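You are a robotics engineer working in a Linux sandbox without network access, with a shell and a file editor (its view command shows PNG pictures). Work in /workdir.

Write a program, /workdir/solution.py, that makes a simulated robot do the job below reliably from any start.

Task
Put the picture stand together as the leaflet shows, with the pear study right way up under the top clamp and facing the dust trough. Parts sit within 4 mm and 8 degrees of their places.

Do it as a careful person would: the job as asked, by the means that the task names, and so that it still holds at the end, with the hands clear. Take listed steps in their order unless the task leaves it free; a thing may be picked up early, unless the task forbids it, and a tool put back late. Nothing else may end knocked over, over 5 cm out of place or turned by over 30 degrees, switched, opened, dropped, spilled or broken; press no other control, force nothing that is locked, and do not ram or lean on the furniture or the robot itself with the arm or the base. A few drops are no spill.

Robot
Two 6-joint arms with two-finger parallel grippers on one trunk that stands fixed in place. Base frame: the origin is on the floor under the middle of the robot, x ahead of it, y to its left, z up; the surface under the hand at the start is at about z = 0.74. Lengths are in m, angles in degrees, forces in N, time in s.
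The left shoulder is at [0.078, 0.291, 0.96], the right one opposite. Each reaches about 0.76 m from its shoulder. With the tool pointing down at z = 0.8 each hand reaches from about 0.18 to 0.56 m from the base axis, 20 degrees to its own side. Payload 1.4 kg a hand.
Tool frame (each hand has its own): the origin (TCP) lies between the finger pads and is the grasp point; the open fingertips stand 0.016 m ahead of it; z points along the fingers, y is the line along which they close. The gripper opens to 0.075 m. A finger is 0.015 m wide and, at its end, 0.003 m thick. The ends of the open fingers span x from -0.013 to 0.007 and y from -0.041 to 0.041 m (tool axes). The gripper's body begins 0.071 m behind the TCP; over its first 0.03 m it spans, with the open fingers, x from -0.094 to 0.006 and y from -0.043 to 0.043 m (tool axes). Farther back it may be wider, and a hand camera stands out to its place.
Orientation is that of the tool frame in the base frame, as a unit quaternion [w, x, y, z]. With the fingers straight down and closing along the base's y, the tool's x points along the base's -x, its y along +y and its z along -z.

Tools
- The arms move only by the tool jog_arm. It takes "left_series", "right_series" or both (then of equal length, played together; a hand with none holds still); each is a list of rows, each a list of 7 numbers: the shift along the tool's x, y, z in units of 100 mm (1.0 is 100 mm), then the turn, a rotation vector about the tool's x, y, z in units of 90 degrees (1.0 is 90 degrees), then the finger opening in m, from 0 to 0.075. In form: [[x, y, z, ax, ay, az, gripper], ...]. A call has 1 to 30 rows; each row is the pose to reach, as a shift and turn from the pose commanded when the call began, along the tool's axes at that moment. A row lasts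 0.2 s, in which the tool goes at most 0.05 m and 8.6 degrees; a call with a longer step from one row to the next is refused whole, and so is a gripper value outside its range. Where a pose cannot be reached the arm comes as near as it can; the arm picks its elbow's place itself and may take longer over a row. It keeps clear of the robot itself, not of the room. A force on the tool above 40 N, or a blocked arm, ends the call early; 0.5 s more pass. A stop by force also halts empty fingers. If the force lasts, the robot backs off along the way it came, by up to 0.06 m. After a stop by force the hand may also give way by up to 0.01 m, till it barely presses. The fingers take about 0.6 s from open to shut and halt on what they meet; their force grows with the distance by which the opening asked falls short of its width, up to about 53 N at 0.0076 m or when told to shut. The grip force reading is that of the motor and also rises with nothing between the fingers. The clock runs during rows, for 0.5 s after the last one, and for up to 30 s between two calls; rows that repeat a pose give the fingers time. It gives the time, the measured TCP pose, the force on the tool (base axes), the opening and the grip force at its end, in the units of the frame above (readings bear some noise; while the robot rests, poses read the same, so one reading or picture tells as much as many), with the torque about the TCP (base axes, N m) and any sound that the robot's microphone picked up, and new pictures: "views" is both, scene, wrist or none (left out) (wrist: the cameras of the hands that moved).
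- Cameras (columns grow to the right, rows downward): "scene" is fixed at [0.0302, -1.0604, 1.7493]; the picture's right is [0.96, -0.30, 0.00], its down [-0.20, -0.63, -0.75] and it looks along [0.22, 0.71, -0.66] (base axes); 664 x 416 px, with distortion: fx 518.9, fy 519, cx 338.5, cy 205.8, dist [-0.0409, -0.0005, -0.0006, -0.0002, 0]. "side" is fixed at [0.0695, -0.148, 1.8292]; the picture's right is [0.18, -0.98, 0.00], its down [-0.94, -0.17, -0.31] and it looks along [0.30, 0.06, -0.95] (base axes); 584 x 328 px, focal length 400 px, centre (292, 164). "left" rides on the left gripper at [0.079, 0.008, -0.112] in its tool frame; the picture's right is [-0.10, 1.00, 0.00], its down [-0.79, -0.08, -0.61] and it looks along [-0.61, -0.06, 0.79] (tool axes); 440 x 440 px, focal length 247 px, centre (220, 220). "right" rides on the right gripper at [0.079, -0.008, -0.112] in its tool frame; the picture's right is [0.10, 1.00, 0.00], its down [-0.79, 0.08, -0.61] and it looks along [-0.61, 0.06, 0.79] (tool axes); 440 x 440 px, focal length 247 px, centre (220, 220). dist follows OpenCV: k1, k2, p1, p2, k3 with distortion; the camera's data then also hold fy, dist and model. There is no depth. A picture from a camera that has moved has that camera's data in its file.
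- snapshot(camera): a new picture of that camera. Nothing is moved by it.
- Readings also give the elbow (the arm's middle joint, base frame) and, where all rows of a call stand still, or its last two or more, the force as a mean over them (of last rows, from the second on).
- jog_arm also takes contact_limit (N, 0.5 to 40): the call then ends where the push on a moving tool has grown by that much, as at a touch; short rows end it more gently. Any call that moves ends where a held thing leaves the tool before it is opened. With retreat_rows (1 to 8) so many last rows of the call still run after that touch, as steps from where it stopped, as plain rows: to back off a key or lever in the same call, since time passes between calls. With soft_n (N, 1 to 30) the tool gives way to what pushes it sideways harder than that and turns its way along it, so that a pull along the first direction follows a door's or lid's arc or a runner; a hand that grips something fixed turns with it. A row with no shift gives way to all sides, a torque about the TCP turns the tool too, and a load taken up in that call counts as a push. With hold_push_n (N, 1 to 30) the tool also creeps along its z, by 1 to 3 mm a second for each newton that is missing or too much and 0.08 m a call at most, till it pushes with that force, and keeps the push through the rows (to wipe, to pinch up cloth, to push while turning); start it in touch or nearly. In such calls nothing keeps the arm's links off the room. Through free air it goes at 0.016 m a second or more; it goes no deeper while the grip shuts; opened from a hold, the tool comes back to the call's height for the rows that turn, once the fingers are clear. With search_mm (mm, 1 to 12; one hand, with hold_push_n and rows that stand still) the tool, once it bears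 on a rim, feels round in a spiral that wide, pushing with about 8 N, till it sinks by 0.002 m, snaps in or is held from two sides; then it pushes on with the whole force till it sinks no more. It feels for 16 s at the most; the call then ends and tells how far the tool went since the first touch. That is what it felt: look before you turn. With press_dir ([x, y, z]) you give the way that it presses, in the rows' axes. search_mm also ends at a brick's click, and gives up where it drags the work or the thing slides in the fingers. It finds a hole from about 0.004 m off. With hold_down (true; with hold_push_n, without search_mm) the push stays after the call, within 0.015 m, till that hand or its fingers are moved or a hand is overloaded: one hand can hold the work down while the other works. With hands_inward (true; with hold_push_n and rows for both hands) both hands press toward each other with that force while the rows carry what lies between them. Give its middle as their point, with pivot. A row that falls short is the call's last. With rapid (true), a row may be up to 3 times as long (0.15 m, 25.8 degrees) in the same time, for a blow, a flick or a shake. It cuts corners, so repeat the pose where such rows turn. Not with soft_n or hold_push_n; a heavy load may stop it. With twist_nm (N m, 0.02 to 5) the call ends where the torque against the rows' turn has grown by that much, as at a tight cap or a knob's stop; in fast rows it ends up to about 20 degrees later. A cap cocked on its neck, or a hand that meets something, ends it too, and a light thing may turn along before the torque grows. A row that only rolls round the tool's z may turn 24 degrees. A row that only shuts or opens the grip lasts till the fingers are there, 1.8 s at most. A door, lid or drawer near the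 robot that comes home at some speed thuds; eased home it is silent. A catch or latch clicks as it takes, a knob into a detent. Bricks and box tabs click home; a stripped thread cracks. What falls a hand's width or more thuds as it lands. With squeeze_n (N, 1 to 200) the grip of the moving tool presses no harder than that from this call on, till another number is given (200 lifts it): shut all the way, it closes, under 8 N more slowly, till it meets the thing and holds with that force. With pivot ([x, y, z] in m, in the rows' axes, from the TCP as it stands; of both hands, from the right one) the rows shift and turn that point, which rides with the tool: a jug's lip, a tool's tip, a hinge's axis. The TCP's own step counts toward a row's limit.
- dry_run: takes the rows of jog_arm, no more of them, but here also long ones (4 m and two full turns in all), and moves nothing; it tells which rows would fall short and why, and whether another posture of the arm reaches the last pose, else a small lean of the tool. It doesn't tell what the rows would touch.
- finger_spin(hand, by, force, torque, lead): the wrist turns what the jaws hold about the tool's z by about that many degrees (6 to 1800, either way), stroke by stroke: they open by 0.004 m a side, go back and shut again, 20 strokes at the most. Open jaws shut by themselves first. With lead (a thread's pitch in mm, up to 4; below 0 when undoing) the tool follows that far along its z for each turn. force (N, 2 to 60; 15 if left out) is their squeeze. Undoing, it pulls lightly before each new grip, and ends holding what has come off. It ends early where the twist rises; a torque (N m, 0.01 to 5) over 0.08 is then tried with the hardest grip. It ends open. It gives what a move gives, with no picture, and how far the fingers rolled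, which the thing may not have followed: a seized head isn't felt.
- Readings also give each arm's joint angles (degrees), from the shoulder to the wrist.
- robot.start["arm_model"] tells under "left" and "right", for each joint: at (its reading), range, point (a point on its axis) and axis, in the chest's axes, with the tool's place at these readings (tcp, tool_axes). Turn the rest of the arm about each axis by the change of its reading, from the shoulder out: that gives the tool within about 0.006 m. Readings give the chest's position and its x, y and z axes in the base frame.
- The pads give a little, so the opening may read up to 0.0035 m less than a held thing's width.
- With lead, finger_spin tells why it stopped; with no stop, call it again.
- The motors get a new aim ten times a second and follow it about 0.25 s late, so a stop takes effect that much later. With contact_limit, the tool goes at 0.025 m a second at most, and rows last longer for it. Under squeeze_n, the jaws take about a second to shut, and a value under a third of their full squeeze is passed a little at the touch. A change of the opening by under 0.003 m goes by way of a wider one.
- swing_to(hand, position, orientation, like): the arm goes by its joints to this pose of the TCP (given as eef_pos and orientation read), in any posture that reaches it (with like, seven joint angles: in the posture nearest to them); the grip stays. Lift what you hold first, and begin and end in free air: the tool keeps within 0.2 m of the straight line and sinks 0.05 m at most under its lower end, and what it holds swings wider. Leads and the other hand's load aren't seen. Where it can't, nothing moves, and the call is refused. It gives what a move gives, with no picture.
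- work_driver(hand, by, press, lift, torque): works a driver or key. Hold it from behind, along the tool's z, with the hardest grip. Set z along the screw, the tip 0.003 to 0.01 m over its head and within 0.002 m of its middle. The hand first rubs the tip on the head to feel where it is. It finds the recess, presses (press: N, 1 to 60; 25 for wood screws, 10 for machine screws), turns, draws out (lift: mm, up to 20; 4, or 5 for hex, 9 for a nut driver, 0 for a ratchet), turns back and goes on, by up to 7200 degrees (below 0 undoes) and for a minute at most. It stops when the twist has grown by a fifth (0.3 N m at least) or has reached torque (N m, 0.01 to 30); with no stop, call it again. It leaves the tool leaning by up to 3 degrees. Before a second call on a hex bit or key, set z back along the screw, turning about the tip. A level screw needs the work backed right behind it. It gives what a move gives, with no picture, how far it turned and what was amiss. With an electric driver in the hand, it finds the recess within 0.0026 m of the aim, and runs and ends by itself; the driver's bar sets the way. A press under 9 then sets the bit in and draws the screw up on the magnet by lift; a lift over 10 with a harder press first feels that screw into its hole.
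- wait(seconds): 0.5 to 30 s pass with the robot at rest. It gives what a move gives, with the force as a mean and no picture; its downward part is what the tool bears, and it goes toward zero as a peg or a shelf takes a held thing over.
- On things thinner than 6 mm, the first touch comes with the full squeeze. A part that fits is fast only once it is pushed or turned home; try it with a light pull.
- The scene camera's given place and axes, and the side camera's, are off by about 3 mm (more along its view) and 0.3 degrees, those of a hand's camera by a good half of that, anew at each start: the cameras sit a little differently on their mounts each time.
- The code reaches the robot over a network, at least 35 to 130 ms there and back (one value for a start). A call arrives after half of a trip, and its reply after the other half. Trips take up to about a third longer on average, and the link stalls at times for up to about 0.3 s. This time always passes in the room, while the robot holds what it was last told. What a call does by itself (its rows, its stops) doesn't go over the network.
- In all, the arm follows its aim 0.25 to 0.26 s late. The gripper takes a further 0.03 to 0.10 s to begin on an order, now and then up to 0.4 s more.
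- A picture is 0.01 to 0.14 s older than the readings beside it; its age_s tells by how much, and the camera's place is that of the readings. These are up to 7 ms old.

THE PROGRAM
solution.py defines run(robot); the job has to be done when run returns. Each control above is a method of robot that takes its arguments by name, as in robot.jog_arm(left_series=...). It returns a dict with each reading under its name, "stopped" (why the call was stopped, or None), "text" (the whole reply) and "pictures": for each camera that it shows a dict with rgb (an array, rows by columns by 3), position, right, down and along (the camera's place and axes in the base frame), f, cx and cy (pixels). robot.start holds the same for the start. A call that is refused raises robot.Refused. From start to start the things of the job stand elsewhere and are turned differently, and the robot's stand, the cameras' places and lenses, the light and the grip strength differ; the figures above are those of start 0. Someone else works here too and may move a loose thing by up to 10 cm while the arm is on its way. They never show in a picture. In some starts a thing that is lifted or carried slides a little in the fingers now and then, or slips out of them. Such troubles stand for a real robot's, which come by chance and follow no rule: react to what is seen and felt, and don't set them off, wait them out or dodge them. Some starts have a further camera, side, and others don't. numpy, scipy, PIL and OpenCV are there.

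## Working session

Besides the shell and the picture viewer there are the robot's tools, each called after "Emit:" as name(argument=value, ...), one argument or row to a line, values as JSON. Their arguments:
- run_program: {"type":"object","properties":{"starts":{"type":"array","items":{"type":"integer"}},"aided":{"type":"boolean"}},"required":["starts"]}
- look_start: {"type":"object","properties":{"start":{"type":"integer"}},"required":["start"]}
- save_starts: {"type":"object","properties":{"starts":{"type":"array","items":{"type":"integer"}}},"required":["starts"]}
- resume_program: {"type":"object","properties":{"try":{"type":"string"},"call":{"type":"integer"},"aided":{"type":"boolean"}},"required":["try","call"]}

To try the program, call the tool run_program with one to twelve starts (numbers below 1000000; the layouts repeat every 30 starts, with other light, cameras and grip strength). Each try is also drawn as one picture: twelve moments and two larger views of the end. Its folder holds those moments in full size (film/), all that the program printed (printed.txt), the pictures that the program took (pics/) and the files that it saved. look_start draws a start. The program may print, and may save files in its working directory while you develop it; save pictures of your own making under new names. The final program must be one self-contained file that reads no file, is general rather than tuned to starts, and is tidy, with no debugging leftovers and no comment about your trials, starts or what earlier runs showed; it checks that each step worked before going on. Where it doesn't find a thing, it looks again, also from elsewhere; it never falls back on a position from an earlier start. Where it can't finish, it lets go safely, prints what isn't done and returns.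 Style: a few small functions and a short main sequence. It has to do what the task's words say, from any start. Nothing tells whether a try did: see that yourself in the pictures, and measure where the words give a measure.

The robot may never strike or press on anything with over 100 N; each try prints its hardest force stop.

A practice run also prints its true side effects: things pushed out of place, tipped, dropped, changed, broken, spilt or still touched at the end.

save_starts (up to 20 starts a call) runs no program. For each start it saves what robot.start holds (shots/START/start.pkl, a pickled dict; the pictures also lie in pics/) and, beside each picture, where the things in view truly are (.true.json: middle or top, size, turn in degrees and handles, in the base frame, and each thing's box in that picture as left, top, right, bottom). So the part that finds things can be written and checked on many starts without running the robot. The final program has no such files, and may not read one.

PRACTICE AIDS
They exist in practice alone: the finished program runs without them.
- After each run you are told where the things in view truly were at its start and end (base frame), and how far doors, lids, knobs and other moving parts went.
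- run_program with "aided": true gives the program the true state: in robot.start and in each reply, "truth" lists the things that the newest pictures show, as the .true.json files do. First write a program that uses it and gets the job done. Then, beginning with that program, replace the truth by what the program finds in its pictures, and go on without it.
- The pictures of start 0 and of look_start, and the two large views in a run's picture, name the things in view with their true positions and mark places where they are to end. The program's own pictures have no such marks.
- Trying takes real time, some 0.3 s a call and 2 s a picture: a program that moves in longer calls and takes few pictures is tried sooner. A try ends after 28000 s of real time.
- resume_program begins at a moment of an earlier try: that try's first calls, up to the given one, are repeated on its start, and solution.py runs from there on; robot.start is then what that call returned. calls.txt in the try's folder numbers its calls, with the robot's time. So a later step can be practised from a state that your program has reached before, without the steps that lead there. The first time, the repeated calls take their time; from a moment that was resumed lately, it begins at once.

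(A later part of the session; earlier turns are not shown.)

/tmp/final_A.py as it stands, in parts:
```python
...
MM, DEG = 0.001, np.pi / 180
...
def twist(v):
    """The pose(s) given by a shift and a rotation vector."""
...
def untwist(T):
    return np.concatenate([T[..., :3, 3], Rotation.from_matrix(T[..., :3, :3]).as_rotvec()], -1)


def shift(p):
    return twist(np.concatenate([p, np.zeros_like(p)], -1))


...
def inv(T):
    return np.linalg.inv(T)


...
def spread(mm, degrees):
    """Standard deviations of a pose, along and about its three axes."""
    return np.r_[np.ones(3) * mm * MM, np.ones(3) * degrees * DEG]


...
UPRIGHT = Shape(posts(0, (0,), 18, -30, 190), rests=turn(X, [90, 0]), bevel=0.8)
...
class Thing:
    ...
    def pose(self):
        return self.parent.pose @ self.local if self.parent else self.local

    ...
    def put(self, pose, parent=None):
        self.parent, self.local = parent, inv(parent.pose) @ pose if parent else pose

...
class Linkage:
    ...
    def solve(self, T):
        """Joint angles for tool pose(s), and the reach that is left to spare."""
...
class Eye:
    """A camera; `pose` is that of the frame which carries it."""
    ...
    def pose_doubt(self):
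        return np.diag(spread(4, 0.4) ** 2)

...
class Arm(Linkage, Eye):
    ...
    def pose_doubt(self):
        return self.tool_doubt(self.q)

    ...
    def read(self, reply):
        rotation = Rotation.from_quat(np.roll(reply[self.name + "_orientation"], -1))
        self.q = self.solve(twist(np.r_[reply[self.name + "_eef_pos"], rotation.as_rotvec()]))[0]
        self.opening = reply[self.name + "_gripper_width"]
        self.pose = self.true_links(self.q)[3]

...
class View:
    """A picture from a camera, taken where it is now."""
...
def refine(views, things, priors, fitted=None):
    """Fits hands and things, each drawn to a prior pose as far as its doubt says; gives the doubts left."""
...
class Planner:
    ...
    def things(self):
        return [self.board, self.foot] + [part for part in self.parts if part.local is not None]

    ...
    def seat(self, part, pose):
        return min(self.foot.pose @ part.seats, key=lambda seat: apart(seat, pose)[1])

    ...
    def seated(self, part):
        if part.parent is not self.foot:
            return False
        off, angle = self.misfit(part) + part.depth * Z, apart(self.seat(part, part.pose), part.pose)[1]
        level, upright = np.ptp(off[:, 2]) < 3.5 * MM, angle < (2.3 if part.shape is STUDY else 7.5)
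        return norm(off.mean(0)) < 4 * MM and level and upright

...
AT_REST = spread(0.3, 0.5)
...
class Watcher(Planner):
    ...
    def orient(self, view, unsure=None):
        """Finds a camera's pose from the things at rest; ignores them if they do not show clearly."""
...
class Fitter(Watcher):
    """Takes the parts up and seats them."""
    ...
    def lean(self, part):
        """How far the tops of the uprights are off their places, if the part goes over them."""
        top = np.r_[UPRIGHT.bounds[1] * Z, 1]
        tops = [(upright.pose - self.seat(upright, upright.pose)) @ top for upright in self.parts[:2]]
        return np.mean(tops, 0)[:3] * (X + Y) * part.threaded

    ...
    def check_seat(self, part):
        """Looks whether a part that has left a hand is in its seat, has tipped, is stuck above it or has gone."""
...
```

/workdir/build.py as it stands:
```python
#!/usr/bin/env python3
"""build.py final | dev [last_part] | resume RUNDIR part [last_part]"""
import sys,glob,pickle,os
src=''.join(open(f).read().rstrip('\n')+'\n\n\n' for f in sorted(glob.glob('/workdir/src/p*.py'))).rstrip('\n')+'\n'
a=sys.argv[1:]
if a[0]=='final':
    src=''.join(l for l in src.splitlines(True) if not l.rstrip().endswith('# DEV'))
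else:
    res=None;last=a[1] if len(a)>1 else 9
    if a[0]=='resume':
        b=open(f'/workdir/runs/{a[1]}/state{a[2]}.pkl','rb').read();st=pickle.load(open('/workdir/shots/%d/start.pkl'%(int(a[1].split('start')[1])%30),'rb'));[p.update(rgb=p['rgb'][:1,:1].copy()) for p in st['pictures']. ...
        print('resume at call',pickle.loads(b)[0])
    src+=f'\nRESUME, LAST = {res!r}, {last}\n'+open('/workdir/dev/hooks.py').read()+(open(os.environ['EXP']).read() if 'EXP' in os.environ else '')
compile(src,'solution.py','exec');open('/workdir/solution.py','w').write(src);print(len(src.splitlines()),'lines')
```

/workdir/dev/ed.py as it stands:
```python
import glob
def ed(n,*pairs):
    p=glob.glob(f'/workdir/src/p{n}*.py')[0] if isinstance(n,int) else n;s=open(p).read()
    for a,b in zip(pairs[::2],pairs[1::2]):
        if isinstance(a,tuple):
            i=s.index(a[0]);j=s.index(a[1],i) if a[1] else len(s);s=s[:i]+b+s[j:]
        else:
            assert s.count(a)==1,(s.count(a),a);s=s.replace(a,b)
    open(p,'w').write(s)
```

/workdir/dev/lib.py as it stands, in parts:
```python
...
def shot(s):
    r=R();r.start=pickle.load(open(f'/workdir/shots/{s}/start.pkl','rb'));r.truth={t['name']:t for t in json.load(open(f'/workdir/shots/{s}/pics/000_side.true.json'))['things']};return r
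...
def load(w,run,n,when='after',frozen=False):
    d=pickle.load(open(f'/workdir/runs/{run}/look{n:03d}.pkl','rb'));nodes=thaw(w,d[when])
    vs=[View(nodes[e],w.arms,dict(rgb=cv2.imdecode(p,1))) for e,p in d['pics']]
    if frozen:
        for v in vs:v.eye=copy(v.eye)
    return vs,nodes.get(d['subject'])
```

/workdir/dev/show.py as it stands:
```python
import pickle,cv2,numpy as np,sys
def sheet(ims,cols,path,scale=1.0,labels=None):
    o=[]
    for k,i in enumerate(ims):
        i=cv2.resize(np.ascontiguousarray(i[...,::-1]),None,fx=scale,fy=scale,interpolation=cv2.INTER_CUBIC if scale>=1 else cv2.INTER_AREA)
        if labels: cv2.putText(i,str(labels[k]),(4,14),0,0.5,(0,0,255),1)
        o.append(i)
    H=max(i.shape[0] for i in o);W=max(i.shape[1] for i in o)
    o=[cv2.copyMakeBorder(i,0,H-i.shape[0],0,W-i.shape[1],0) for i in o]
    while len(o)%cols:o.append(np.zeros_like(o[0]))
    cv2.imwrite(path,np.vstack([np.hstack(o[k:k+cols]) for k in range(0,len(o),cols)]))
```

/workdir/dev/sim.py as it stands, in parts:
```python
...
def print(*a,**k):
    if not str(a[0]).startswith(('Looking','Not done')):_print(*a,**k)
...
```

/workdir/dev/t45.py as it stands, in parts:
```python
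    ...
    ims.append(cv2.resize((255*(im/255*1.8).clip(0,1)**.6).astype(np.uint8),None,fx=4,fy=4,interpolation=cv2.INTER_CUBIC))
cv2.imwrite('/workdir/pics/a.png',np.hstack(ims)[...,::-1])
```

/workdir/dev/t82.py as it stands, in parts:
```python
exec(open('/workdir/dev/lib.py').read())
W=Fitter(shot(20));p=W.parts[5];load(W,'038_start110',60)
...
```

Emit:
run_program(
  starts=[120,121,122,123,124,125,126,127,128,129],
)

```text
start 120: the program ran to its end; ended at 874 s after 613 calls; force stops 0; side effects: none; picture: runs/040_start120/film.png
truly, at the start (base frame, m): square upright middle [0.518, 0.16, 0.864], turned -90.0 degrees; square upright middle [0.518, 0.07, 0.864], turned -90.0 degrees; grooved ledge middle [0.256, 0.179, 0.758], turned -89.0 degrees; small pear study middle [0.493, -0.415, 0.819], turned -90.0 degrees; top clamp middle [0.413, 0.11, 0.768], turned -90.0 degrees; dust trough middle [0.306, -0.456, 0.761], turned -54.0 degrees; stand foot middle [0.433, -0.15, 0.779], turned -90.0 degrees; picture stand work board middle [0.413, -0.15, 0.76], turned -90.0 degrees
truly, at the end (base frame, m): square upright middle [0.463, -0.063, 0.882], turned -90.0 degrees; square upright middle [0.464, -0.233, 0.882], turned -90.0 degrees; grooved ledge middle [0.454, -0.149, 0.818], turned -90.0 degrees; small pear study middle [0.441, -0.148, 0.883], turned -90.0 degrees; top clamp middle [0.454, -0.147, 0.949], turned -90.0 degrees; dust trough middle [0.395, -0.149, 0.776], turned 90.0 degrees

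start 121: the program ran to its end; ended at 845 s after 599 calls; force stops 0; side effects: none; picture: runs/040_start121/film.png
truly, at the start (base frame, m): square upright middle [0.568, 0.16, 0.864], turned -90.0 degrees; square upright middle [0.568, 0.07, 0.864], turned -90.0 degrees; grooved ledge middle [0.298, 0.011, 0.757], turned 93.0 degrees; small pear study middle [0.543, -0.415, 0.819], turned -90.0 degrees; top clamp middle [0.473, 0.222, 0.764], turned 178.0 degrees; dust trough middle [0.336, -0.344, 0.761], turned 103.0 degrees; stand foot middle [0.483, -0.15, 0.779], turned -90.0 degrees; picture stand work board middle [0.463, -0.15, 0.76], turned -90.0 degrees
truly, at the end (base frame, m): square upright middle [0.513, -0.064, 0.882], turned -90.0 degrees; square upright middle [0.513, -0.234, 0.882], turned -90.0 degrees; grooved ledge middle [0.503, -0.149, 0.818], turned -90.0 degrees; small pear study middle [0.49, -0.148, 0.883], turned -90.0 degrees; top clamp middle [0.503, -0.148, 0.949], turned -90.0 degrees; dust trough middle [0.444, -0.151, 0.776], turned -90.0 degrees

start 122: the program ran to its end; ended at 910 s after 667 calls; force stops 0; side effects: none; picture: runs/040_start122/film.png
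truly, at the start (base frame, m): square upright middle [0.568, 0.11, 0.864], turned -90.0 degrees; square upright middle [0.568, 0.02, 0.864], turned -90.0 degrees; grooved ledge middle [0.327, 0.03, 0.766], turned -86.0 degrees; small pear study middle [0.543, -0.465, 0.819], turned -90.0 degrees; top clamp middle [0.463, 0.06, 0.768], turned -90.0 degrees; dust trough middle [0.429, -0.433, 0.761], turned 78.0 degrees; stand foot middle [0.483, -0.2, 0.779], turned -90.0 degrees; picture stand work board middle [0.463, -0.2, 0.76], turned -90.0 degrees
truly, at the end (base frame, m): square upright middle [0.514, -0.114, 0.882], turned -90.0 degrees; square upright middle [0.515, -0.284, 0.882], turned -90.0 degrees; grooved ledge middle [0.504, -0.199, 0.818], turned -90.0 degrees; small pear study middle [0.492, -0.198, 0.883], turned -90.0 degrees; top clamp middle [0.506, -0.199, 0.949], turned -90.0 degrees; dust trough middle [0.445, -0.201, 0.776], turned 90.0 degrees

start 123: the program ran to its end; ended at 960 s after 682 calls; force stops 0; side effects: none; picture: runs/040_start123/film.png
truly, at the start (base frame, m): square upright middle [0.568, 0.21, 0.864], turned -90.0 degrees; square upright middle [0.568, 0.12, 0.864], turned -90.0 degrees; grooved ledge middle [0.38, 0.226, 0.767], turned -110.0 degrees; small pear study middle [0.543, -0.365, 0.819], turned -90.0 degrees; top clamp middle [0.496, 0.244, 0.768], turned 95.0 degrees; dust trough middle [0.386, -0.335, 0.761], turned 150.0 degrees; stand foot middle [0.483, -0.1, 0.779], turned -90.0 degrees; picture stand work board middle [0.463, -0.1, 0.76], turned -90.0 degrees
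truly, at the end (base frame, m): square upright middle [0.514, -0.015, 0.882], turned -90.0 degrees; square upright middle [0.513, -0.185, 0.882], turned -90.0 degrees; grooved ledge middle [0.503, -0.1, 0.818], turned -90.0 degrees; small pear study middle [0.491, -0.099, 0.883], turned -90.0 degrees; top clamp middle [0.505, -0.099, 0.949], turned -90.0 degrees; dust trough middle [0.444, -0.099, 0.776], turned 90.0 degrees

start 124: the program ran to its end; ended at 966 s after 727 calls; force stops 0; side effects: none; picture: runs/040_start124/film.png
truly, at the start (base frame, m): square upright middle [0.518, 0.11, 0.864], turned -90.0 degrees; square upright middle [0.518, 0.02, 0.864], turned -90.0 degrees; grooved ledge middle [0.276, 0.019, 0.766], turned -70.0 degrees; small pear study middle [0.493, -0.465, 0.819], turned -90.0 degrees; top clamp middle [0.413, 0.06, 0.768], turned -90.0 degrees; dust trough middle [0.276, -0.446, 0.761], turned 83.0 degrees; stand foot middle [0.433, -0.2, 0.779], turned -90.0 degrees; picture stand work board middle [0.413, -0.2, 0.76], turned -90.0 degrees
truly, at the end (base frame, m): square upright middle [0.464, -0.114, 0.882], turned -90.0 degrees; square upright middle [0.463, -0.284, 0.882], turned -90.0 degrees; grooved ledge middle [0.454, -0.2, 0.818], turned -90.0 degrees; small pear study middle [0.441, -0.199, 0.883], turned -90.0 degrees; top clamp middle [0.454, -0.198, 0.949], turned -90.0 degrees; dust trough middle [0.396, -0.201, 0.776], turned -90.0 degrees
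Looking again: the dust trough is not where it should be.

start 125: the program ran to its end; ended at 1018 s after 720 calls; force stops 0; side effects: none; picture: runs/040_start125/film.png
truly, at the start (base frame, m): square upright middle [0.518, 0.21, 0.864], turned -90.0 degrees; square upright middle [0.518, 0.12, 0.864], turned -90.0 degrees; grooved ledge middle [0.289, 0.16, 0.765], turned -61.0 degrees; small pear study middle [0.493, -0.365, 0.819], turned -90.0 degrees; top clamp middle [0.451, 0.25, 0.767], turned 80.0 degrees; dust trough middle [0.3, -0.229, 0.761], turned -89.0 degrees; stand foot middle [0.433, -0.1, 0.779], turned -90.0 degrees; picture stand work board middle [0.413, -0.1, 0.76], turned -90.0 degrees
truly, at the end (base frame, m): square upright middle [0.463, -0.014, 0.882], turned -90.0 degrees; square upright middle [0.463, -0.185, 0.882], turned -90.0 degrees; grooved ledge middle [0.454, -0.099, 0.818], turned -90.0 degrees; small pear study middle [0.441, -0.098, 0.883], turned -90.0 degrees; top clamp middle [0.454, -0.1, 0.949], turned -90.0 degrees; dust trough middle [0.395, -0.1, 0.776], turned 90.0 degrees
Looking again: stopped in row 8 (right hand): the held thing left the tool; the commanded pose is now the measured one.

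start 126: the program ran to its end; ended at 963 s after 720 calls; force stops 0; side effects: none; picture: runs/040_start126/film.png
truly, at the start (base frame, m): square upright middle [0.568, 0.16, 0.864], turned -90.0 degrees; square upright middle [0.568, 0.07, 0.864], turned -90.0 degrees; grooved ledge middle [0.325, 0.044, 0.765], turned 98.0 degrees; small pear study middle [0.543, -0.415, 0.819], turned -90.0 degrees; top clamp middle [0.463, 0.11, 0.768], turned -90.0 degrees; dust trough middle [0.324, -0.357, 0.761], turned 93.0 degrees; stand foot middle [0.483, -0.15, 0.779], turned -90.0 degrees; picture stand work board middle [0.463, -0.15, 0.76], turned -90.0 degrees
truly, at the end (base frame, m): square upright middle [0.513, -0.064, 0.882], turned -90.0 degrees; square upright middle [0.514, -0.234, 0.882], turned -90.0 degrees; grooved ledge middle [0.503, -0.149, 0.818], turned -90.0 degrees; small pear study middle [0.491, -0.148, 0.883], turned -90.0 degrees; top clamp middle [0.504, -0.148, 0.949], turned -90.0 degrees; dust trough middle [0.444, -0.15, 0.776], turned 90.0 degrees

start 127: the program ran to its end; ended at 831 s after 620 calls; force stops 0; side effects: none; picture: runs/040_start127/film.png
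truly, at the start (base frame, m): square upright middle [0.568, 0.16, 0.864], turned -90.0 degrees; square upright middle [0.568, 0.07, 0.864], turned -90.0 degrees; grooved ledge middle [0.363, 0.11, 0.768], turned -90.0 degrees; small pear study middle [0.543, -0.415, 0.819], turned -90.0 degrees; top clamp middle [0.463, 0.11, 0.768], turned -90.0 degrees; dust trough middle [0.353, -0.418, 0.761], turned 81.0 degrees; stand foot middle [0.483, -0.15, 0.779], turned -90.0 degrees; picture stand work board middle [0.463, -0.15, 0.76], turned -90.0 degrees
truly, at the end (base frame, m): square upright middle [0.513, -0.064, 0.882], turned -90.0 degrees; square upright middle [0.513, -0.234, 0.882], turned -90.0 degrees; grooved ledge middle [0.503, -0.15, 0.818], turned -90.0 degrees; small pear study middle [0.49, -0.15, 0.883], turned -90.0 degrees; top clamp middle [0.504, -0.148, 0.949], turned -90.0 degrees; dust trough middle [0.445, -0.149, 0.776], turned -89.0 degrees

start 128: the program ran to its end; ended at 1561 s after 1101 calls; force stops 0; side effects: none; picture: runs/040_start128/film.png
truly, at the start (base frame, m): square upright middle [0.518, 0.21, 0.864], turned -90.0 degrees; square upright middle [0.518, 0.12, 0.864], turned -90.0 degrees; grooved ledge middle [0.239, 0.153, 0.756], turned -87.0 degrees; small pear study middle [0.493, -0.365, 0.819], turned -90.0 degrees; top clamp middle [0.413, 0.16, 0.768], turned -90.0 degrees; dust trough middle [0.31, -0.415, 0.761], turned -113.0 degrees; picture stand work board middle [0.413, -0.1, 0.76], turned -90.0 degrees; stand foot middle [0.433, -0.1, 0.779], turned -90.0 degrees
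truly, at the end (base frame, m): square upright middle [0.468, -0.013, 0.882], turned -91.0 degrees; square upright middle [0.466, -0.183, 0.882], turned -91.0 degrees; grooved ledge middle [0.458, -0.099, 0.818], turned -91.0 degrees; small pear study middle [0.445, -0.098, 0.883], turned -91.0 degrees; top clamp middle [0.458, -0.097, 0.949], turned -91.0 degrees; dust trough middle [0.399, -0.098, 0.776], turned -90.0 degrees
Looking again: stopped in row 8 (left hand): the held thing left the tool; the commanded pose is now the measured one.
Looking again: the ledge has slid far in the fingers.
Looking again: a straight move is out of reach.
Looking again: the dust trough is not where it should be.

start 129: the program ran to its end; ended at 917 s after 670 calls; force stops 0; side effects: none; picture: runs/040_start129/film.png
truly, at the start (base frame, m): square upright middle [0.518, 0.21, 0.864], turned -90.0 degrees; square upright middle [0.518, 0.12, 0.864], turned -90.0 degrees; grooved ledge middle [0.262, 0.063, 0.761], turned -83.0 degrees; small pear study middle [0.493, -0.365, 0.819], turned -90.0 degrees; top clamp middle [0.413, 0.16, 0.768], turned -90.0 degrees; dust trough middle [0.296, -0.348, 0.761], turned -35.0 degrees; picture stand work board middle [0.413, -0.1, 0.76], turned -90.0 degrees; stand foot middle [0.433, -0.1, 0.779], turned -90.0 degrees
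truly, at the end (base frame, m): square upright middle [0.463, -0.014, 0.882], turned -90.0 degrees; square upright middle [0.463, -0.184, 0.882], turned -90.0 degrees; grooved ledge middle [0.454, -0.099, 0.818], turned -90.0 degrees; small pear study middle [0.44, -0.099, 0.883], turned -90.0 degrees; top clamp middle [0.454, -0.099, 0.949], turned -90.0 degrees; dust trough middle [0.394, -0.101, 0.776], turned 90.0 degrees
```

```bash
cd /workdir; ls runs/040_start128 runs/040_start128/film; ls runs/040_start128/pics | tail -4; cat > dev/t83.py <<'E'
import sys,glob,cv2,numpy as np
sys.path.insert(0,'/workdir/dev')
from show import sheet
ims=[]
for r in sorted(glob.glob(f'/workdir/runs/{sys.argv[1]}_*')):
    im=cv2.imread(sorted(glob.glob(r+'/film/*.png'))[-1])[...,::-1];h,w=im.shape[:2]
    im=cv2.resize(np.ascontiguousarray(im[int(h*.25):int(h*.85),int(w*.33):int(w*.7)]),(300,304),interpolation=cv2.INTER_CUBIC);cv2.putText(im,r[-3:],(5,20),0,.6,(255,255,0),2);ims.append(im)
sheet(ims,5,'/workdir/pics/a.png',1)
E
./py dev/t83.py 040
```

```text
runs/040_start128:
calls.txt
film
film.png
pics
printed.txt
solution.py

runs/040_start128/film:
00_0s.png
01_72s.png
02_112s.png
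03_183s.png
04_299s.png
05_475s.png
06_619s.png
07_772s.png
08_925s.png
09_1142s.png
10_1320s.png
11_1561s.png
998_left.json
998_left.png
999_right.json
999_right.png
```

View /workdir/pics/a.png

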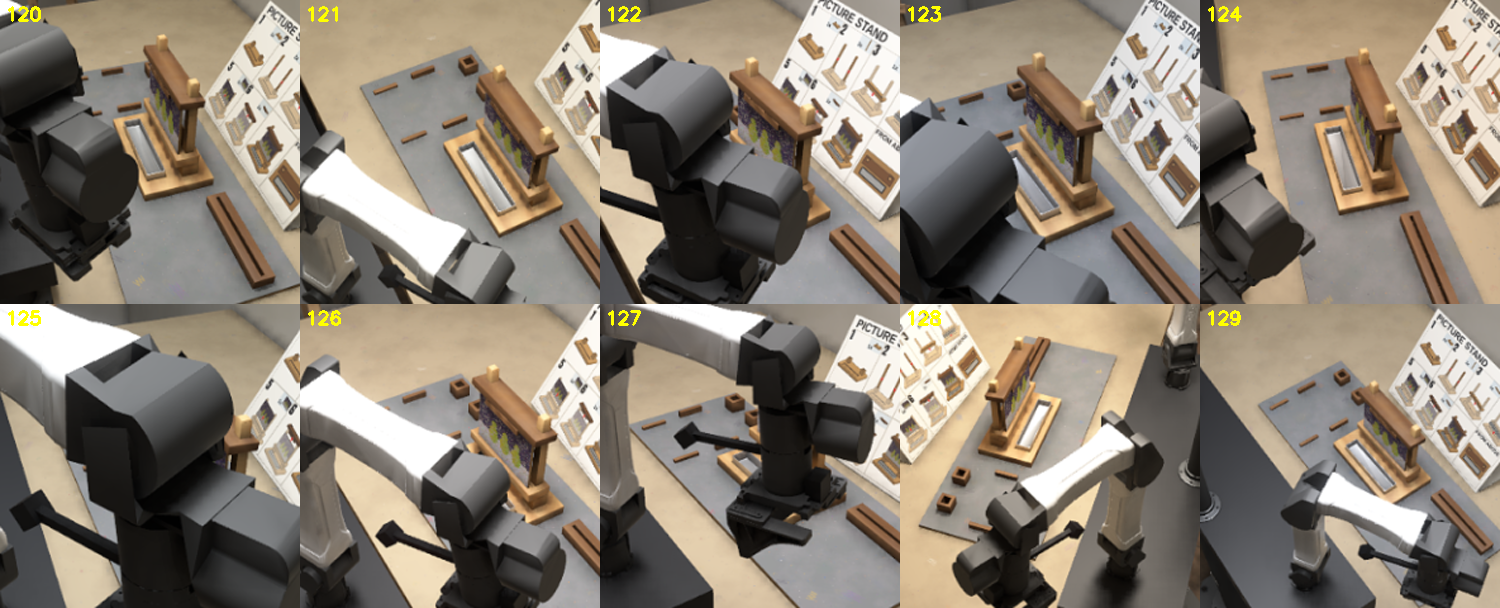

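```bash
cd /workdir && cat > dev/t84.py <<'E'
"""last hand pictures, turned upright"""
import sys,glob,cv2,json,numpy as np
sys.path.insert(0,'/workdir/dev')
from show import sheet
ims=[]
for r in sorted(glob.glob(f'/workdir/runs/{sys.argv[1]}_*')):
    fs=sorted(glob.glob(r+'/pics/*t.png'),key=lambda f:int(f.split('/')[-1].split('_')[0]))[-4:]
    J={f:json.load(open(f[:-3]+'json')) for f in fs}
    f=min(fs,key=lambda f:J[f]['position'][0]+.7*J[f]['position'][2]);j=J[f]
    a=np.degrees(np.arctan2(j['right'][2],-j['down'][2]))
    im=cv2.warpAffine(cv2.imread(f)[...,::-1].copy(),cv2.getRotationMatrix2D((220,170),a,1.0)+[[0,0,-70],[0,0,-20]],(300,300));cv2.putText(im,r[-3:],(5,20),0,.6,(255,255,0),2);ims.append(im)
sheet(ims,5 if len(ims)<11 else 6,'/workdir/pics/a.png',.9)
E
./py dev/t84.py 040; grep -n -i "stop\|reach" runs/040_start128/calls.txt | cut -c1-200 | head; sed -n '100,103p' runs/040_start128/calls.txt | cut -c1-200
```

```text
100 149.7 s dry_run
101 150.7 s jog_arm
102 150.7 s dry_run
103 151.7 s jog_arm
```

View /workdir/pics/a.png

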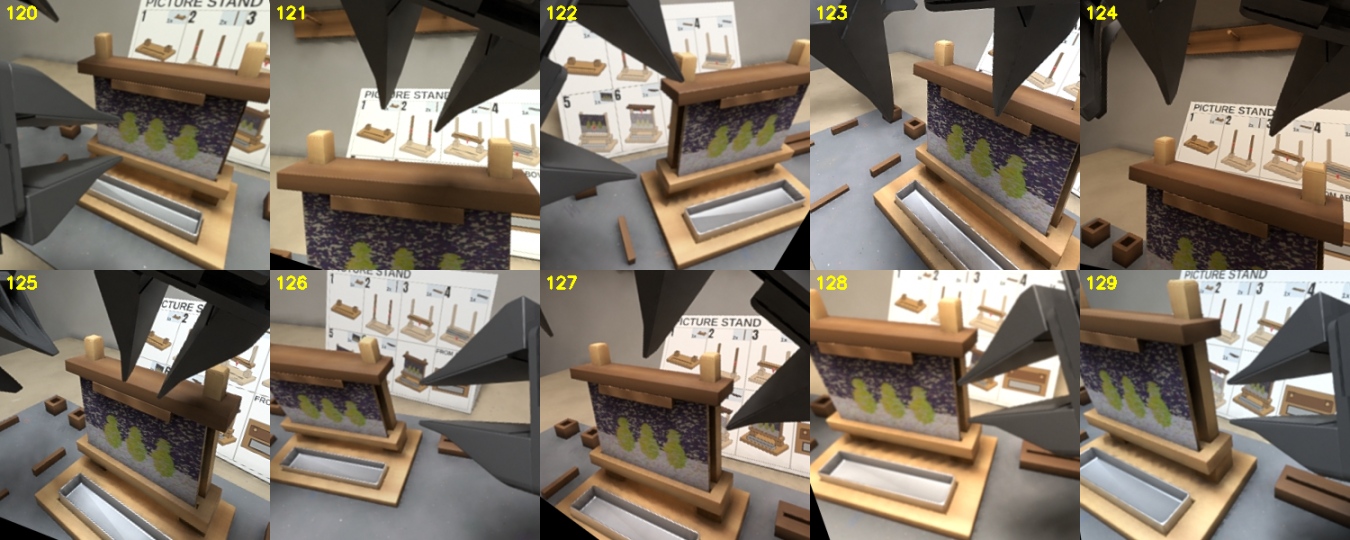

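```bash
cd /workdir && for r in runs/038_* runs/039_*; do echo "$r $(tac $r/log.txt | grep -m1 ' down ' | cut -d']' -f2) | $(tac $r/log.txt | grep -m1 ' seated ' | cut -d']' -f2,3) | $(tac $r/log.txt | grep -m1 'after look' | sed 's/.*lean//')"; done | cut -c6-200; cat runs/040_start120/printed.txt; for r in runs/037_* runs/035_*; do echo -n "$(tac $r/log.txt | grep -m1 ' seated ' | cut -d'[' -f3 | awk '{print $1,$2}');"; done
```

```text
038_start110  down [ 1.5  0.4 -5.9  1.4  0.4 -5.6 |  seated 1 0.89 [-0.1  0.3 -0.6  0.4  0.3  0.1] foot [20.7  0.5 -0.8 -0.3 -0.3 -0.1 |  [0.00 0.00 0.00]
038_start111  down [ -0.2  -0.2 -40.3  -0.6  -0.2 -40.3 |  seated 1 0.86 [-0.5  0.0  0.7  0.2  4.9 -0.0] foot [20.2  0.2 -1.7 -0.1  0.3 -0.0 |  [-0.9 -0.6  0.0]
038_start113  down [ -0.2  -0.8 -40.5   0.3  -0.8 -39.8 |  seated 1 0.75 [-1.2 -1.2  1.2  0.1  4.3  0.5] foot [20.1  0.4 -1.1 -0.0  0.5  0.3 |  [-0.2 -1.2 -0.0]
038_start115  down [  0.0   0.1 -40.7   0.1   0.1 -39.3 |  seated 1 0.76 [0.1 0.7 0.5 0.5 4.4 0.2] foot [20.1 -0.1 -1.7 -0.6  0.4 -0.2 |  [-0.3 -1.5  0.0]
038_start117  down [  0.1  -1.5 -41.9   1.9  -1.5 -42.4 |  seated 1 0.8 [-0.5  0.1  0.3  0.1  3.4  0.7] foot [20.0  0.5 -1.2 -0.2 -0.1  0.2 |  [-0.4 -0.3 -0.0]
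038_start118  down [ -0.9  -0.3 -39.7  -0.5  -0.3 -40.3 |  seated 1 0.75 [-0.6 -0.0  0.4 -0.1  4.2  0.2] foot [20.3  0.3 -1.4 -0.1  0.3  0.2 |  [-0.0 -0.2  0.0]
038_start119  down [  0.3   0.1 -39.3  -0.0   0.1 -39.1 |  seated 1 0.8 [-0.6  0.8  0.0  0.5  4.5 -0.0] foot [20.1  0.2 -0.6 -0.7  0.0 -0.2 |  [ 0.0 -1.0  0.0]
038_start61  down [ -0.1   0.5 -41.6  -0.6   0.5 -41.0 |  seated 1 0.77 [-0.4  0.5  0.1  0.2  4.1  0.2] foot [20.2  0.2 -1.5 -0.6 -0.0  0.2 |  [-0.4 -1.4 -0.0]
039_start110  down [  1.0   0.3 -42.2  -0.2   0.3 -40.5 |  seated 1 0.75 [-0.6  0.9 -0.3  0.2  4.1  0.1] foot [19.9  0.1 -1.3 -0.4 -0.0  0.1 |  [-0.8 -0.6  0.0]
-0.1 0.7;-1.1 0.9;-0.2 0.0;0.0 -0.0;-0.7 0.0;0.8 -0.2;-0.7 0.3;0.8 0.2;-0.4 0.4;0.2 0.5;-0.5 0.7;-0.6 0.1;-0.2 2.0;-0.3 -0.4;-0.3 0.7;-0.1 0.1;-2.7 -1.6;-0.5 -0.1;-0.1 -0.5;-0.3 2.6;
```

```bash
cd /workdir && cat > dev/t85.py <<'E'
import sys,glob,cv2,json,numpy as np
sys.path.insert(0,'/workdir/dev')
from show import sheet
r='/workdir/runs/'+sys.argv[1];n=lambda f:int(f.split('/')[-1].split('_')[0])
fs=[f for f in sorted(glob.glob(r+'/pics/*t.png'),key=n) if int(sys.argv[2])<=n(f)<=int(sys.argv[3])][::int(sys.argv[4])]
ims=[]
for f in fs:
    im=cv2.imread(f)[:330,:,::-1].copy();cv2.putText(im,f.split('/')[-1][:-4],(5,40),0,1.3,(255,0,0),3);ims.append(im)
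print(len(ims));sheet(ims,8,'/workdir/pics/a.png',.42)
E
./py dev/t85.py 040_start128 330 720 3
```

```text
16
```

View /workdir/pics/a.png

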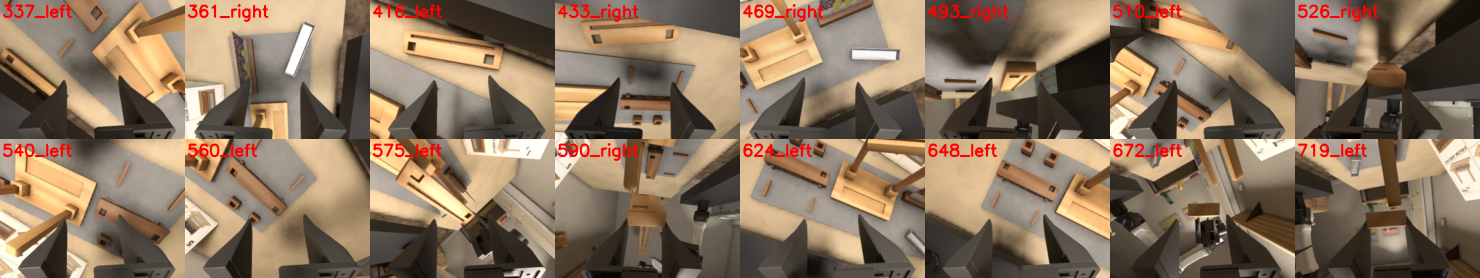

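```bash
cd /workdir && cat > dev/t86.py <<'E'
exec(open('/workdir/dev/lib.py').read())
def log(*a):pass
r='/workdir/runs/040_start128';n=lambda f:int(f.split('/')[-1].split('_')[0])
W=Fitter(shot(8));W.board.put(shift(np.array([.413,-.1,.75])))
for f in sorted(glob.glob(r+'/pics/*.png'),key=n):
    if not('scene' in f or 570<n(f)<860):continue
    j=json.load(open(f[:-3]+'json'));j['rgb']=cv2.imread(f)[...,::-1]
    if 'scene' in f:e=Eye('scene',j)
    else:
        e=W.arms['right' in f];e.pose=Eye('x',j).pose@inv(e.mount);e.q=e.solve(e.pose)[0];e.opening=.06
    v=View(e,[],j);W.foot.local=shift(np.array([.02,0,0]));T=[W.board,W.foot]
    for p in W.parts:p.local=None
    W.orient(v)
    if v.ignored:continue
    for _ in range(2):d=refine([v],T,{e:(e.pose,e.pose_doubt()),W.foot:(W.foot.pose,np.diag(spread((5,5,.01),(.001,.001,2))**2))})
    if d[W.foot][0,0]**.5<.0007:print(f.split('/')[-1][:-4],(untwist(W.foot.local)/spread(1,1))[[0,1,5]].round(1),end='; ')
E
./py dev/t86.py
```

```text
000_scene [18.3 -2.5 -1.3]; 002_scene [18.3 -2.3 -1.2]; 035_scene [20.2  0.8  0.1]; 322_scene [19.9  0.7 -0.2]; 363_scene [20.   1.1  0.1]; 435_scene [20.5  0.8  0.5]; 473_scene [19.9  0.9  0.1]; 546_scene [20.6 -0.8 -0.2]; 562_scene [21.7  1.8  1.2]; 575_left [20.2  1.4 -0.4]; 602_left [21.4  0.6 -0.3]; 608_left [21.8  1.1 -0.3]; 610_scene [21.5  1.2 -0.3]; 624_left [21.6  0.1 -0.5]; 628_left [22.1  0.8 -0.5]; 630_scene [21.6  1.1 -0.4]; 644_left [23.7 -0.3 -0.5]; 648_left [22.1  1.1 -0.9]; 650_scene [22.4  1.2 -0.6]; 664_left [22.6  0.6 -0.8]; 709_right [21.7  0.8 -0.5]; 720_right [21.5  0.8 -0.5]; 736_right [21.4  1.  -0.5]; 746_left [22.9  1.3 -1. ]; 747_right [21.2  1.  -0.5]; 825_left [22.5  0.8 -0.7]; 829_left [22.1  0.9 -0.8]; 843_right [22.7  0.9 -0.6]; 849_scene [23.3  1.5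 -0.5]; 
```

```bash
cd /workdir && cat > /tmp/e.py <<'E'
import sys;sys.path.insert(0,'/workdir/dev')
from ed import ed
ed(6,"AT_REST = spread(0.3, 0.5)\n","AT_REST, LEVEL = spread(0.3, 0.5), spread(0.3, (0.01, 0.01, 0.5))\n",
'''        for thing in things[1:]:
            priors[thing] = self.seat(thing, thing.pose) if self.seated(thing) else thing.pose, np.diag(AT_REST ** 2)
''','''        priors.update(self.expected())
''',
'''    def look(self''','''    def expected(self):
        """Poses and doubts before a look: the foot lies flat on the board and the parts stay where they are."""
        flat = self.board.pose @ twist(untwist(self.foot.local) * [1, 1, 1, 0, 0, 1])
        priors = {self.foot: (flat, np.diag(LEVEL ** 2))}
        for part in self.things[2:]:
            priors[part] = self.seat(part, part.pose) if self.seated(part) else part.pose, np.diag(AT_REST ** 2)
        return priors

    def look(self''')
E
python3 /tmp/e.py; cat > dev/t87.py <<'E'
exec(open('/workdir/dev/lib.py').read())
def log(*a):
    if a[0]=='seated':print(*a[1:4],end=' ')
for run,truth in (('038_start111','0 0'),('038_start113','1 0'),('038_start115','1 3'),('038_start117','-1 2'),('038_start118','0 0'),('038_start119','-1 3'),('038_start61','-1 3'),('039_start110','-2 3')):
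    W=Fitter(shot(int(run[9:])%30));n=max(int(f[-7:-4]) for f in glob.glob(f'runs/{run}/look*.pkl'))-1
    V,_=load(W,run,n,'before');W.photograph=lambda e:V;W.surround=lambda t:0
    print(run,truth,end=' | ');W.check_seat(W.parts[5]);print(W.lean(W.parts[5])[:2]/MM,(untwist(W.foot.local)/spread(1,1))[:3])
E
./py dev/t87.py
```

```text
038_start111 0 0 | 1 0.86 [ 0.09  0.21  0.61  0.16  5.19 -0.05] [1.04 0.11] [20.44  0.11 -1.54]
038_start113 1 0 | 1 0.75 [-0.5  -1.18  1.19  0.04  4.9   0.45] [ 1.46 -0.19] [20.58  0.43 -1.1 ]
038_start115 1 3 | 1 0.75 [ 0.8   1.5   0.22  0.12  4.7  -0.18] [ 1.7 -0.4] [20.6   0.18 -1.69]
038_start117 -1 2 | 1 0.8 [-0.65  0.32  0.26 -0.07  3.07  0.65] [-0.34 -0.11] [19.85  0.58 -1.26]
038_start118 0 0 | 1 0.76 [-0.19  0.13  0.42 -0.21  4.51  0.14] [0.76 0.42] [20.69  0.42 -1.34]
038_start119 -1 3 | 1 0.81 [-0.78  1.87 -0.19  0.01  4.46 -0.15] [-0.44  2.29] [20.02  0.44 -0.42]
038_start61 -1 3 | 1 0.75 [-0.47  1.62  0.28 -0.38  3.9   0.08] [0.07 1.34] [20.12  0.76 -1.46]
039_start110 -2 3 | 1 0.74 [-0.65  1.15 -0.49 -0.27  4.04 -0.07] [0.34 0.96] [19.83  0.09 -1.38]
```

```bash
cd /workdir && cat > /tmp/e.py <<'E'
import sys;sys.path.insert(0,'/workdir/dev')
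from ed import ed
ed(6,"AT_REST, LEVEL = spread(0.3, 0.5), spread(0.3, (0.01, 0.01, 0.5))\n","AT_REST, IN_SOCKET, LEVEL = spread(0.3, 0.5), spread(0.4, (1, 1, 0.5)), spread(0.3, (0.01, 0.01, 0.5))\n",
'''            priors[part] = self.seat(part, part.pose) if self.seated(part) else part.pose, np.diag(AT_REST ** 2)
''','''            seated = self.seated(part)
            slack = IN_SOCKET if seated and part.shape is UPRIGHT else AT_REST
            priors[part] = self.seat(part, part.pose) if seated else part.pose, np.diag(slack ** 2)
''')
E
python3 /tmp/e.py; ./py dev/t87.py; ./build.py dev
```

```text
038_start111 0 0 | 1 0.86 [ 0.09  0.21  0.61  0.16  5.22 -0.05] [1.07 0.12] [20.43  0.11 -1.54]
038_start113 1 0 | 1 0.75 [-0.33 -1.17  1.14  0.04  4.76  0.45] [ 1.47 -0.17] [20.56  0.43 -1.11]
038_start115 1 3 | 1 0.75 [ 0.81  1.48  0.25  0.13  4.68 -0.19] [ 1.83 -0.62] [20.6   0.18 -1.7 ]
038_start117 -1 2 | 1 0.8 [-0.7   0.32  0.25 -0.08  3.21  0.65] [-0.36 -0.11] [19.86  0.58 -1.26]
038_start118 0 0 | 1 0.75 [-0.11  0.15  0.41 -0.22  4.4   0.15] [0.8  0.44] [20.68  0.42 -1.34]
038_start119 -1 3 | 1 0.8 [-0.8   1.88 -0.16  0.01  4.46 -0.15] [-0.5   2.37] [20.02  0.42 -0.43]
038_start61 -1 3 | 1 0.75 [-0.52  1.65  0.31 -0.38  4.08  0.13] [0.06 1.4 ] [20.12  0.74 -1.47]
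039_start110 -2 3 | 1 0.74 [-0.59  1.19 -0.46 -0.27  3.91 -0.07] [0.33 1.03] [19.83  0.09 -1.38]
1839 lines
```

Emit:
run_program(
  starts=[115,119,61,120,122,126],
  aided=true,
)

```text
start 115: the program ran to its end; ended at 855 s after 621 calls; force stops 0; side effects: none; picture: runs/041_start115/film.png
truly, at the start (base frame, m): square upright middle [0.568, 0.16, 0.864], turned -90.0 degrees; square upright middle [0.568, 0.07, 0.864], turned -90.0 degrees; grooved ledge middle [0.319, 0.128, 0.763], turned 94.0 degrees; small pear study middle [0.543, -0.415, 0.819], turned -90.0 degrees; top clamp middle [0.442, 0.123, 0.768], turned -90.0 degrees; dust trough middle [0.368, -0.466, 0.761], turned -136.0 degrees; stand foot middle [0.483, -0.15, 0.779], turned -90.0 degrees; picture stand work board middle [0.463, -0.15, 0.76], turned -90.0 degrees
truly, at the end (base frame, m): square upright middle [0.514, -0.064, 0.882], turned -90.0 degrees; square upright middle [0.514, -0.234, 0.882], turned -90.0 degrees; grooved ledge middle [0.504, -0.15, 0.818], turned -90.0 degrees; small pear study middle [0.491, -0.15, 0.883], turned -90.0 degrees; top clamp middle [0.505, -0.148, 0.949], turned -90.0 degrees; dust trough middle [0.445, -0.151, 0.776], turned 90.0 degrees

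start 119: the program ran to its end; ended at 1114 s after 791 calls; force stops 0; side effects: none; picture: runs/041_start119/film.png
truly, at the start (base frame, m): square upright middle [0.518, 0.16, 0.864], turned -90.0 degrees; square upright middle [0.518, 0.07, 0.864], turned -90.0 degrees; grooved ledge middle [0.313, 0.11, 0.768], turned -90.0 degrees; small pear study middle [0.493, -0.415, 0.819], turned -90.0 degrees; top clamp middle [0.413, 0.11, 0.768], turned -90.0 degrees; dust trough middle [0.354, -0.498, 0.761], turned -13.0 degrees; picture stand work board middle [0.413, -0.15, 0.76], turned -90.0 degrees; stand foot middle [0.433, -0.15, 0.779], turned -90.0 degrees
truly, at the end (base frame, m): square upright middle [0.463, -0.064, 0.882], turned -89.0 degrees; square upright middle [0.464, -0.234, 0.882], turned -90.0 degrees; grooved ledge middle [0.453, -0.15, 0.818], turned -90.0 degrees; small pear study middle [0.44, -0.15, 0.883], turned -90.0 degrees; top clamp middle [0.454, -0.148, 0.949], turned -89.0 degrees; dust trough middle [0.395, -0.151, 0.776], turned 90.0 degrees
Looking again: stopped in row 8 (right hand): the held thing left the tool; the commanded pose is now the measured one.

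start 61: the program ran to its end; ended at 851 s after 609 calls; force stops 0; side effects: none; picture: runs/041_start61/film.png
truly, at the start (base frame, m): square upright middle [0.568, 0.16, 0.864], turned -90.0 degrees; square upright middle [0.568, 0.07, 0.864], turned -90.0 degrees; grooved ledge middle [0.298, 0.011, 0.757], turned 93.0 degrees; small pear study middle [0.543, -0.415, 0.819], turned -90.0 degrees; top clamp middle [0.473, 0.222, 0.764], turned 178.0 degrees; dust trough middle [0.336, -0.344, 0.761], turned 103.0 degrees; stand foot middle [0.483, -0.15, 0.779], turned -90.0 degrees; picture stand work board middle [0.463, -0.15, 0.76], turned -90.0 degrees
truly, at the end (base frame, m): square upright middle [0.513, -0.064, 0.882], turned -90.0 degrees; square upright middle [0.513, -0.234, 0.882], turned -90.0 degrees; grooved ledge middle [0.503, -0.149, 0.818], turned -90.0 degrees; small pear study middle [0.49, -0.149, 0.883], turned -89.0 degrees; top clamp middle [0.504, -0.148, 0.949], turned -89.0 degrees; dust trough middle [0.444, -0.149, 0.776], turned -90.0 degrees

start 120: the program ran to its end; ended at 947 s after 664 calls; force stops 0; side effects: none; picture: runs/041_start120/film.png
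truly, at the start (base frame, m): square upright middle [0.518, 0.16, 0.864], turned -90.0 degrees; square upright middle [0.518, 0.07, 0.864], turned -90.0 degrees; grooved ledge middle [0.256, 0.179, 0.758], turned -89.0 degrees; small pear study middle [0.493, -0.415, 0.819], turned -90.0 degrees; top clamp middle [0.413, 0.11, 0.768], turned -90.0 degrees; dust trough middle [0.306, -0.456, 0.761], turned -54.0 degrees; stand foot middle [0.433, -0.15, 0.779], turned -90.0 degrees; picture stand work board middle [0.413, -0.15, 0.76], turned -90.0 degrees
truly, at the end (base frame, m): square upright middle [0.463, -0.064, 0.882], turned -90.0 degrees; square upright middle [0.463, -0.234, 0.882], turned -90.0 degrees; grooved ledge middle [0.453, -0.149, 0.818], turned -90.0 degrees; small pear study middle [0.44, -0.148, 0.883], turned -90.0 degrees; top clamp middle [0.454, -0.148, 0.949], turned -90.0 degrees; dust trough middle [0.395, -0.15, 0.776], turned 90.0 degrees
Looking again: the right arm may not go there.

start 122: the program ran to its end; ended at 862 s after 617 calls; force stops 0; side effects: none; picture: runs/041_start122/film.png
truly, at the start (base frame, m): square upright middle [0.568, 0.11, 0.864], turned -90.0 degrees; square upright middle [0.568, 0.02, 0.864], turned -90.0 degrees; grooved ledge middle [0.327, 0.03, 0.766], turned -86.0 degrees; small pear study middle [0.543, -0.465, 0.819], turned -90.0 degrees; top clamp middle [0.463, 0.06, 0.768], turned -90.0 degrees; dust trough middle [0.429, -0.433, 0.761], turned 78.0 degrees; stand foot middle [0.483, -0.2, 0.779], turned -90.0 degrees; picture stand work board middle [0.463, -0.2, 0.76], turned -90.0 degrees
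truly, at the end (base frame, m): square upright middle [0.513, -0.114, 0.882], turned -90.0 degrees; square upright middle [0.513, -0.284, 0.882], turned -90.0 degrees; grooved ledge middle [0.503, -0.199, 0.818], turned -90.0 degrees; small pear study middle [0.491, -0.198, 0.883], turned -90.0 degrees; top clamp middle [0.504, -0.198, 0.949], turned -90.0 degrees; dust trough middle [0.445, -0.199, 0.776], turned -90.0 degrees

start 126: the program ran to its end; ended at 925 s after 691 calls; force stops 0; side effects: none; picture: runs/041_start126/film.png
truly, at the start (base frame, m): square upright middle [0.568, 0.16, 0.864], turned -90.0 degrees; square upright middle [0.568, 0.07, 0.864], turned -90.0 degrees; grooved ledge middle [0.325, 0.044, 0.765], turned 98.0 degrees; small pear study middle [0.543, -0.415, 0.819], turned -90.0 degrees; top clamp middle [0.463, 0.11, 0.768], turned -90.0 degrees; dust trough middle [0.324, -0.357, 0.761], turned 93.0 degrees; stand foot middle [0.483, -0.15, 0.779], turned -90.0 degrees; picture stand work board middle [0.463, -0.15, 0.76], turned -90.0 degrees
truly, at the end (base frame, m): square upright middle [0.513, -0.064, 0.882], turned -90.0 degrees; square upright middle [0.513, -0.235, 0.882], turned -90.0 degrees; grooved ledge middle [0.503, -0.149, 0.818], turned -90.0 degrees; small pear study middle [0.491, -0.149, 0.883], turned -90.0 degrees; top clamp middle [0.504, -0.15, 0.949], turned -90.0 degrees; dust trough middle [0.445, -0.151, 0.776], turned -90.0 degrees
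```

```bash
cd /workdir; for r in runs/041_*; do echo "$r $(tac $r/log.txt | grep -m1 ' down ' | cut -d']' -f2) | $(tac $r/log.txt | grep -m1 ' seated ' | cut -d']' -f2,3 | cut -c1-75) | $(tac $r/log.txt | grep -m1 'after look' | sed 's/.*lean//') $(tac $r/log.txt | grep -m1 -E 'approach|plan_hand' | cut -d' ' -f3-11)"; done | cut -c15-230; grep -B5 -A2 "may not go" runs/041_start120/log.txt | cut -c1-260
```

```text
115  down [  0.3   0.0 -39.3   0.3   0.0 -38.5 |  seated 1 0.77 [0.2 0.6 0.1 0.3 4.6 0.1] foot [20.4 -0.1 -1.4 -0.0  0.0 -0. |  [ 0.2  0.6 -0.0] approach 3.2 right pad[0, 0, 12] z[-0.0, 0.71, -0.71]
119  down [ -0.4   0.5 -39.7  -1.4   0.5 -39.7 |  seated 1 0.75 [ 0.2  1.4  0.2 -0.1  4.3  0.3] foot [19.8 -0.9 -0.8 -0.0  0 |  [ 0.1  0.6 -0.0] approach 3.9 right pad[0, 35, 12] z[-0.0, 0.5, -0.87]
120  down [ -1.2  -0.5 -37.9  -1.0  -0.5 -39.2 |  seated 1 0.76 [-0.4  1.1  1.3 -0.1  5.2  0.1] foot [20.4  0.5 -1.2 -0.0  0 |  [-0.1 -0.5 -0.0] approach 5.4 left pad[0, 95, 12] z[0.0, -0.71, -0.71]
122  down [ -1.4   0.8 -39.0  -1.2   0.8 -39.3 |  seated 1 0.82 [ 0.5  0.9 -0.2 -0.1  4.9 -0.1] foot [20.2  1.2 -0.6 -0.0  0 |  [-0.2 -0.8  0.0] approach 6.6 left pad[0, 95, 12] z[0.0, -0.87, -0.5]
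126  down [ -1.0   0.9 -41.6  -1.3   0.9 -42.0 |  seated 1 0.8 [ 0.5  0.5 -0.8 -0.3  4.5  0.0] foot [20.4 -0.0 -1.0 -0.0  0. |  [-0.5  0.9  0.0] approach 6.4 left pad[0, 65, 12] z[0.0, -0.87, -0.5]
61  down [ -1.5   0.9 -38.8  -1.4   0.9 -39.3 |  seated 1 0.8 [0.2 1.1 0.2 0.0 4.3 0.1] foot [19.9  0.5 -1.5 -0.0  0.0  0.4 |  [-0.9  0.1  0.0] plan_handover top clamp 5.2 pad[0, 95, 2] z[0.0, -0.97,
[209 330s] orient right [0.54 0.59 0.53 0.54] [ 6.6 -2.1 -0.8  0.3  1.0  0.2]
[209 330s] match [(118, 0.65), (118, 0.65)]
[209 330s] look 19 ['left', 'right'] ('ledge', [0.7, 0.63])
[209 330s] presence ledge 0.59
[211 330s] SOUND   row 2: the arm would meet the robot's body; short by 0.01 m and 1.0 degrees; no clear posture reaches the last pose from here; it does with the tool turned by [-13.0, 7.0, 3.0] degrees about the base axes) [ 68.2  39.9 111.8 -16.4  85.6 -33.
[211 330s] TROUBLE the right arm may not go there
[239 364s] orient left [0.81] [-1.0 -0.5 -0.3  0.2 -0.6 -0.4]
[239 364s] look 20 ['left'] None
```

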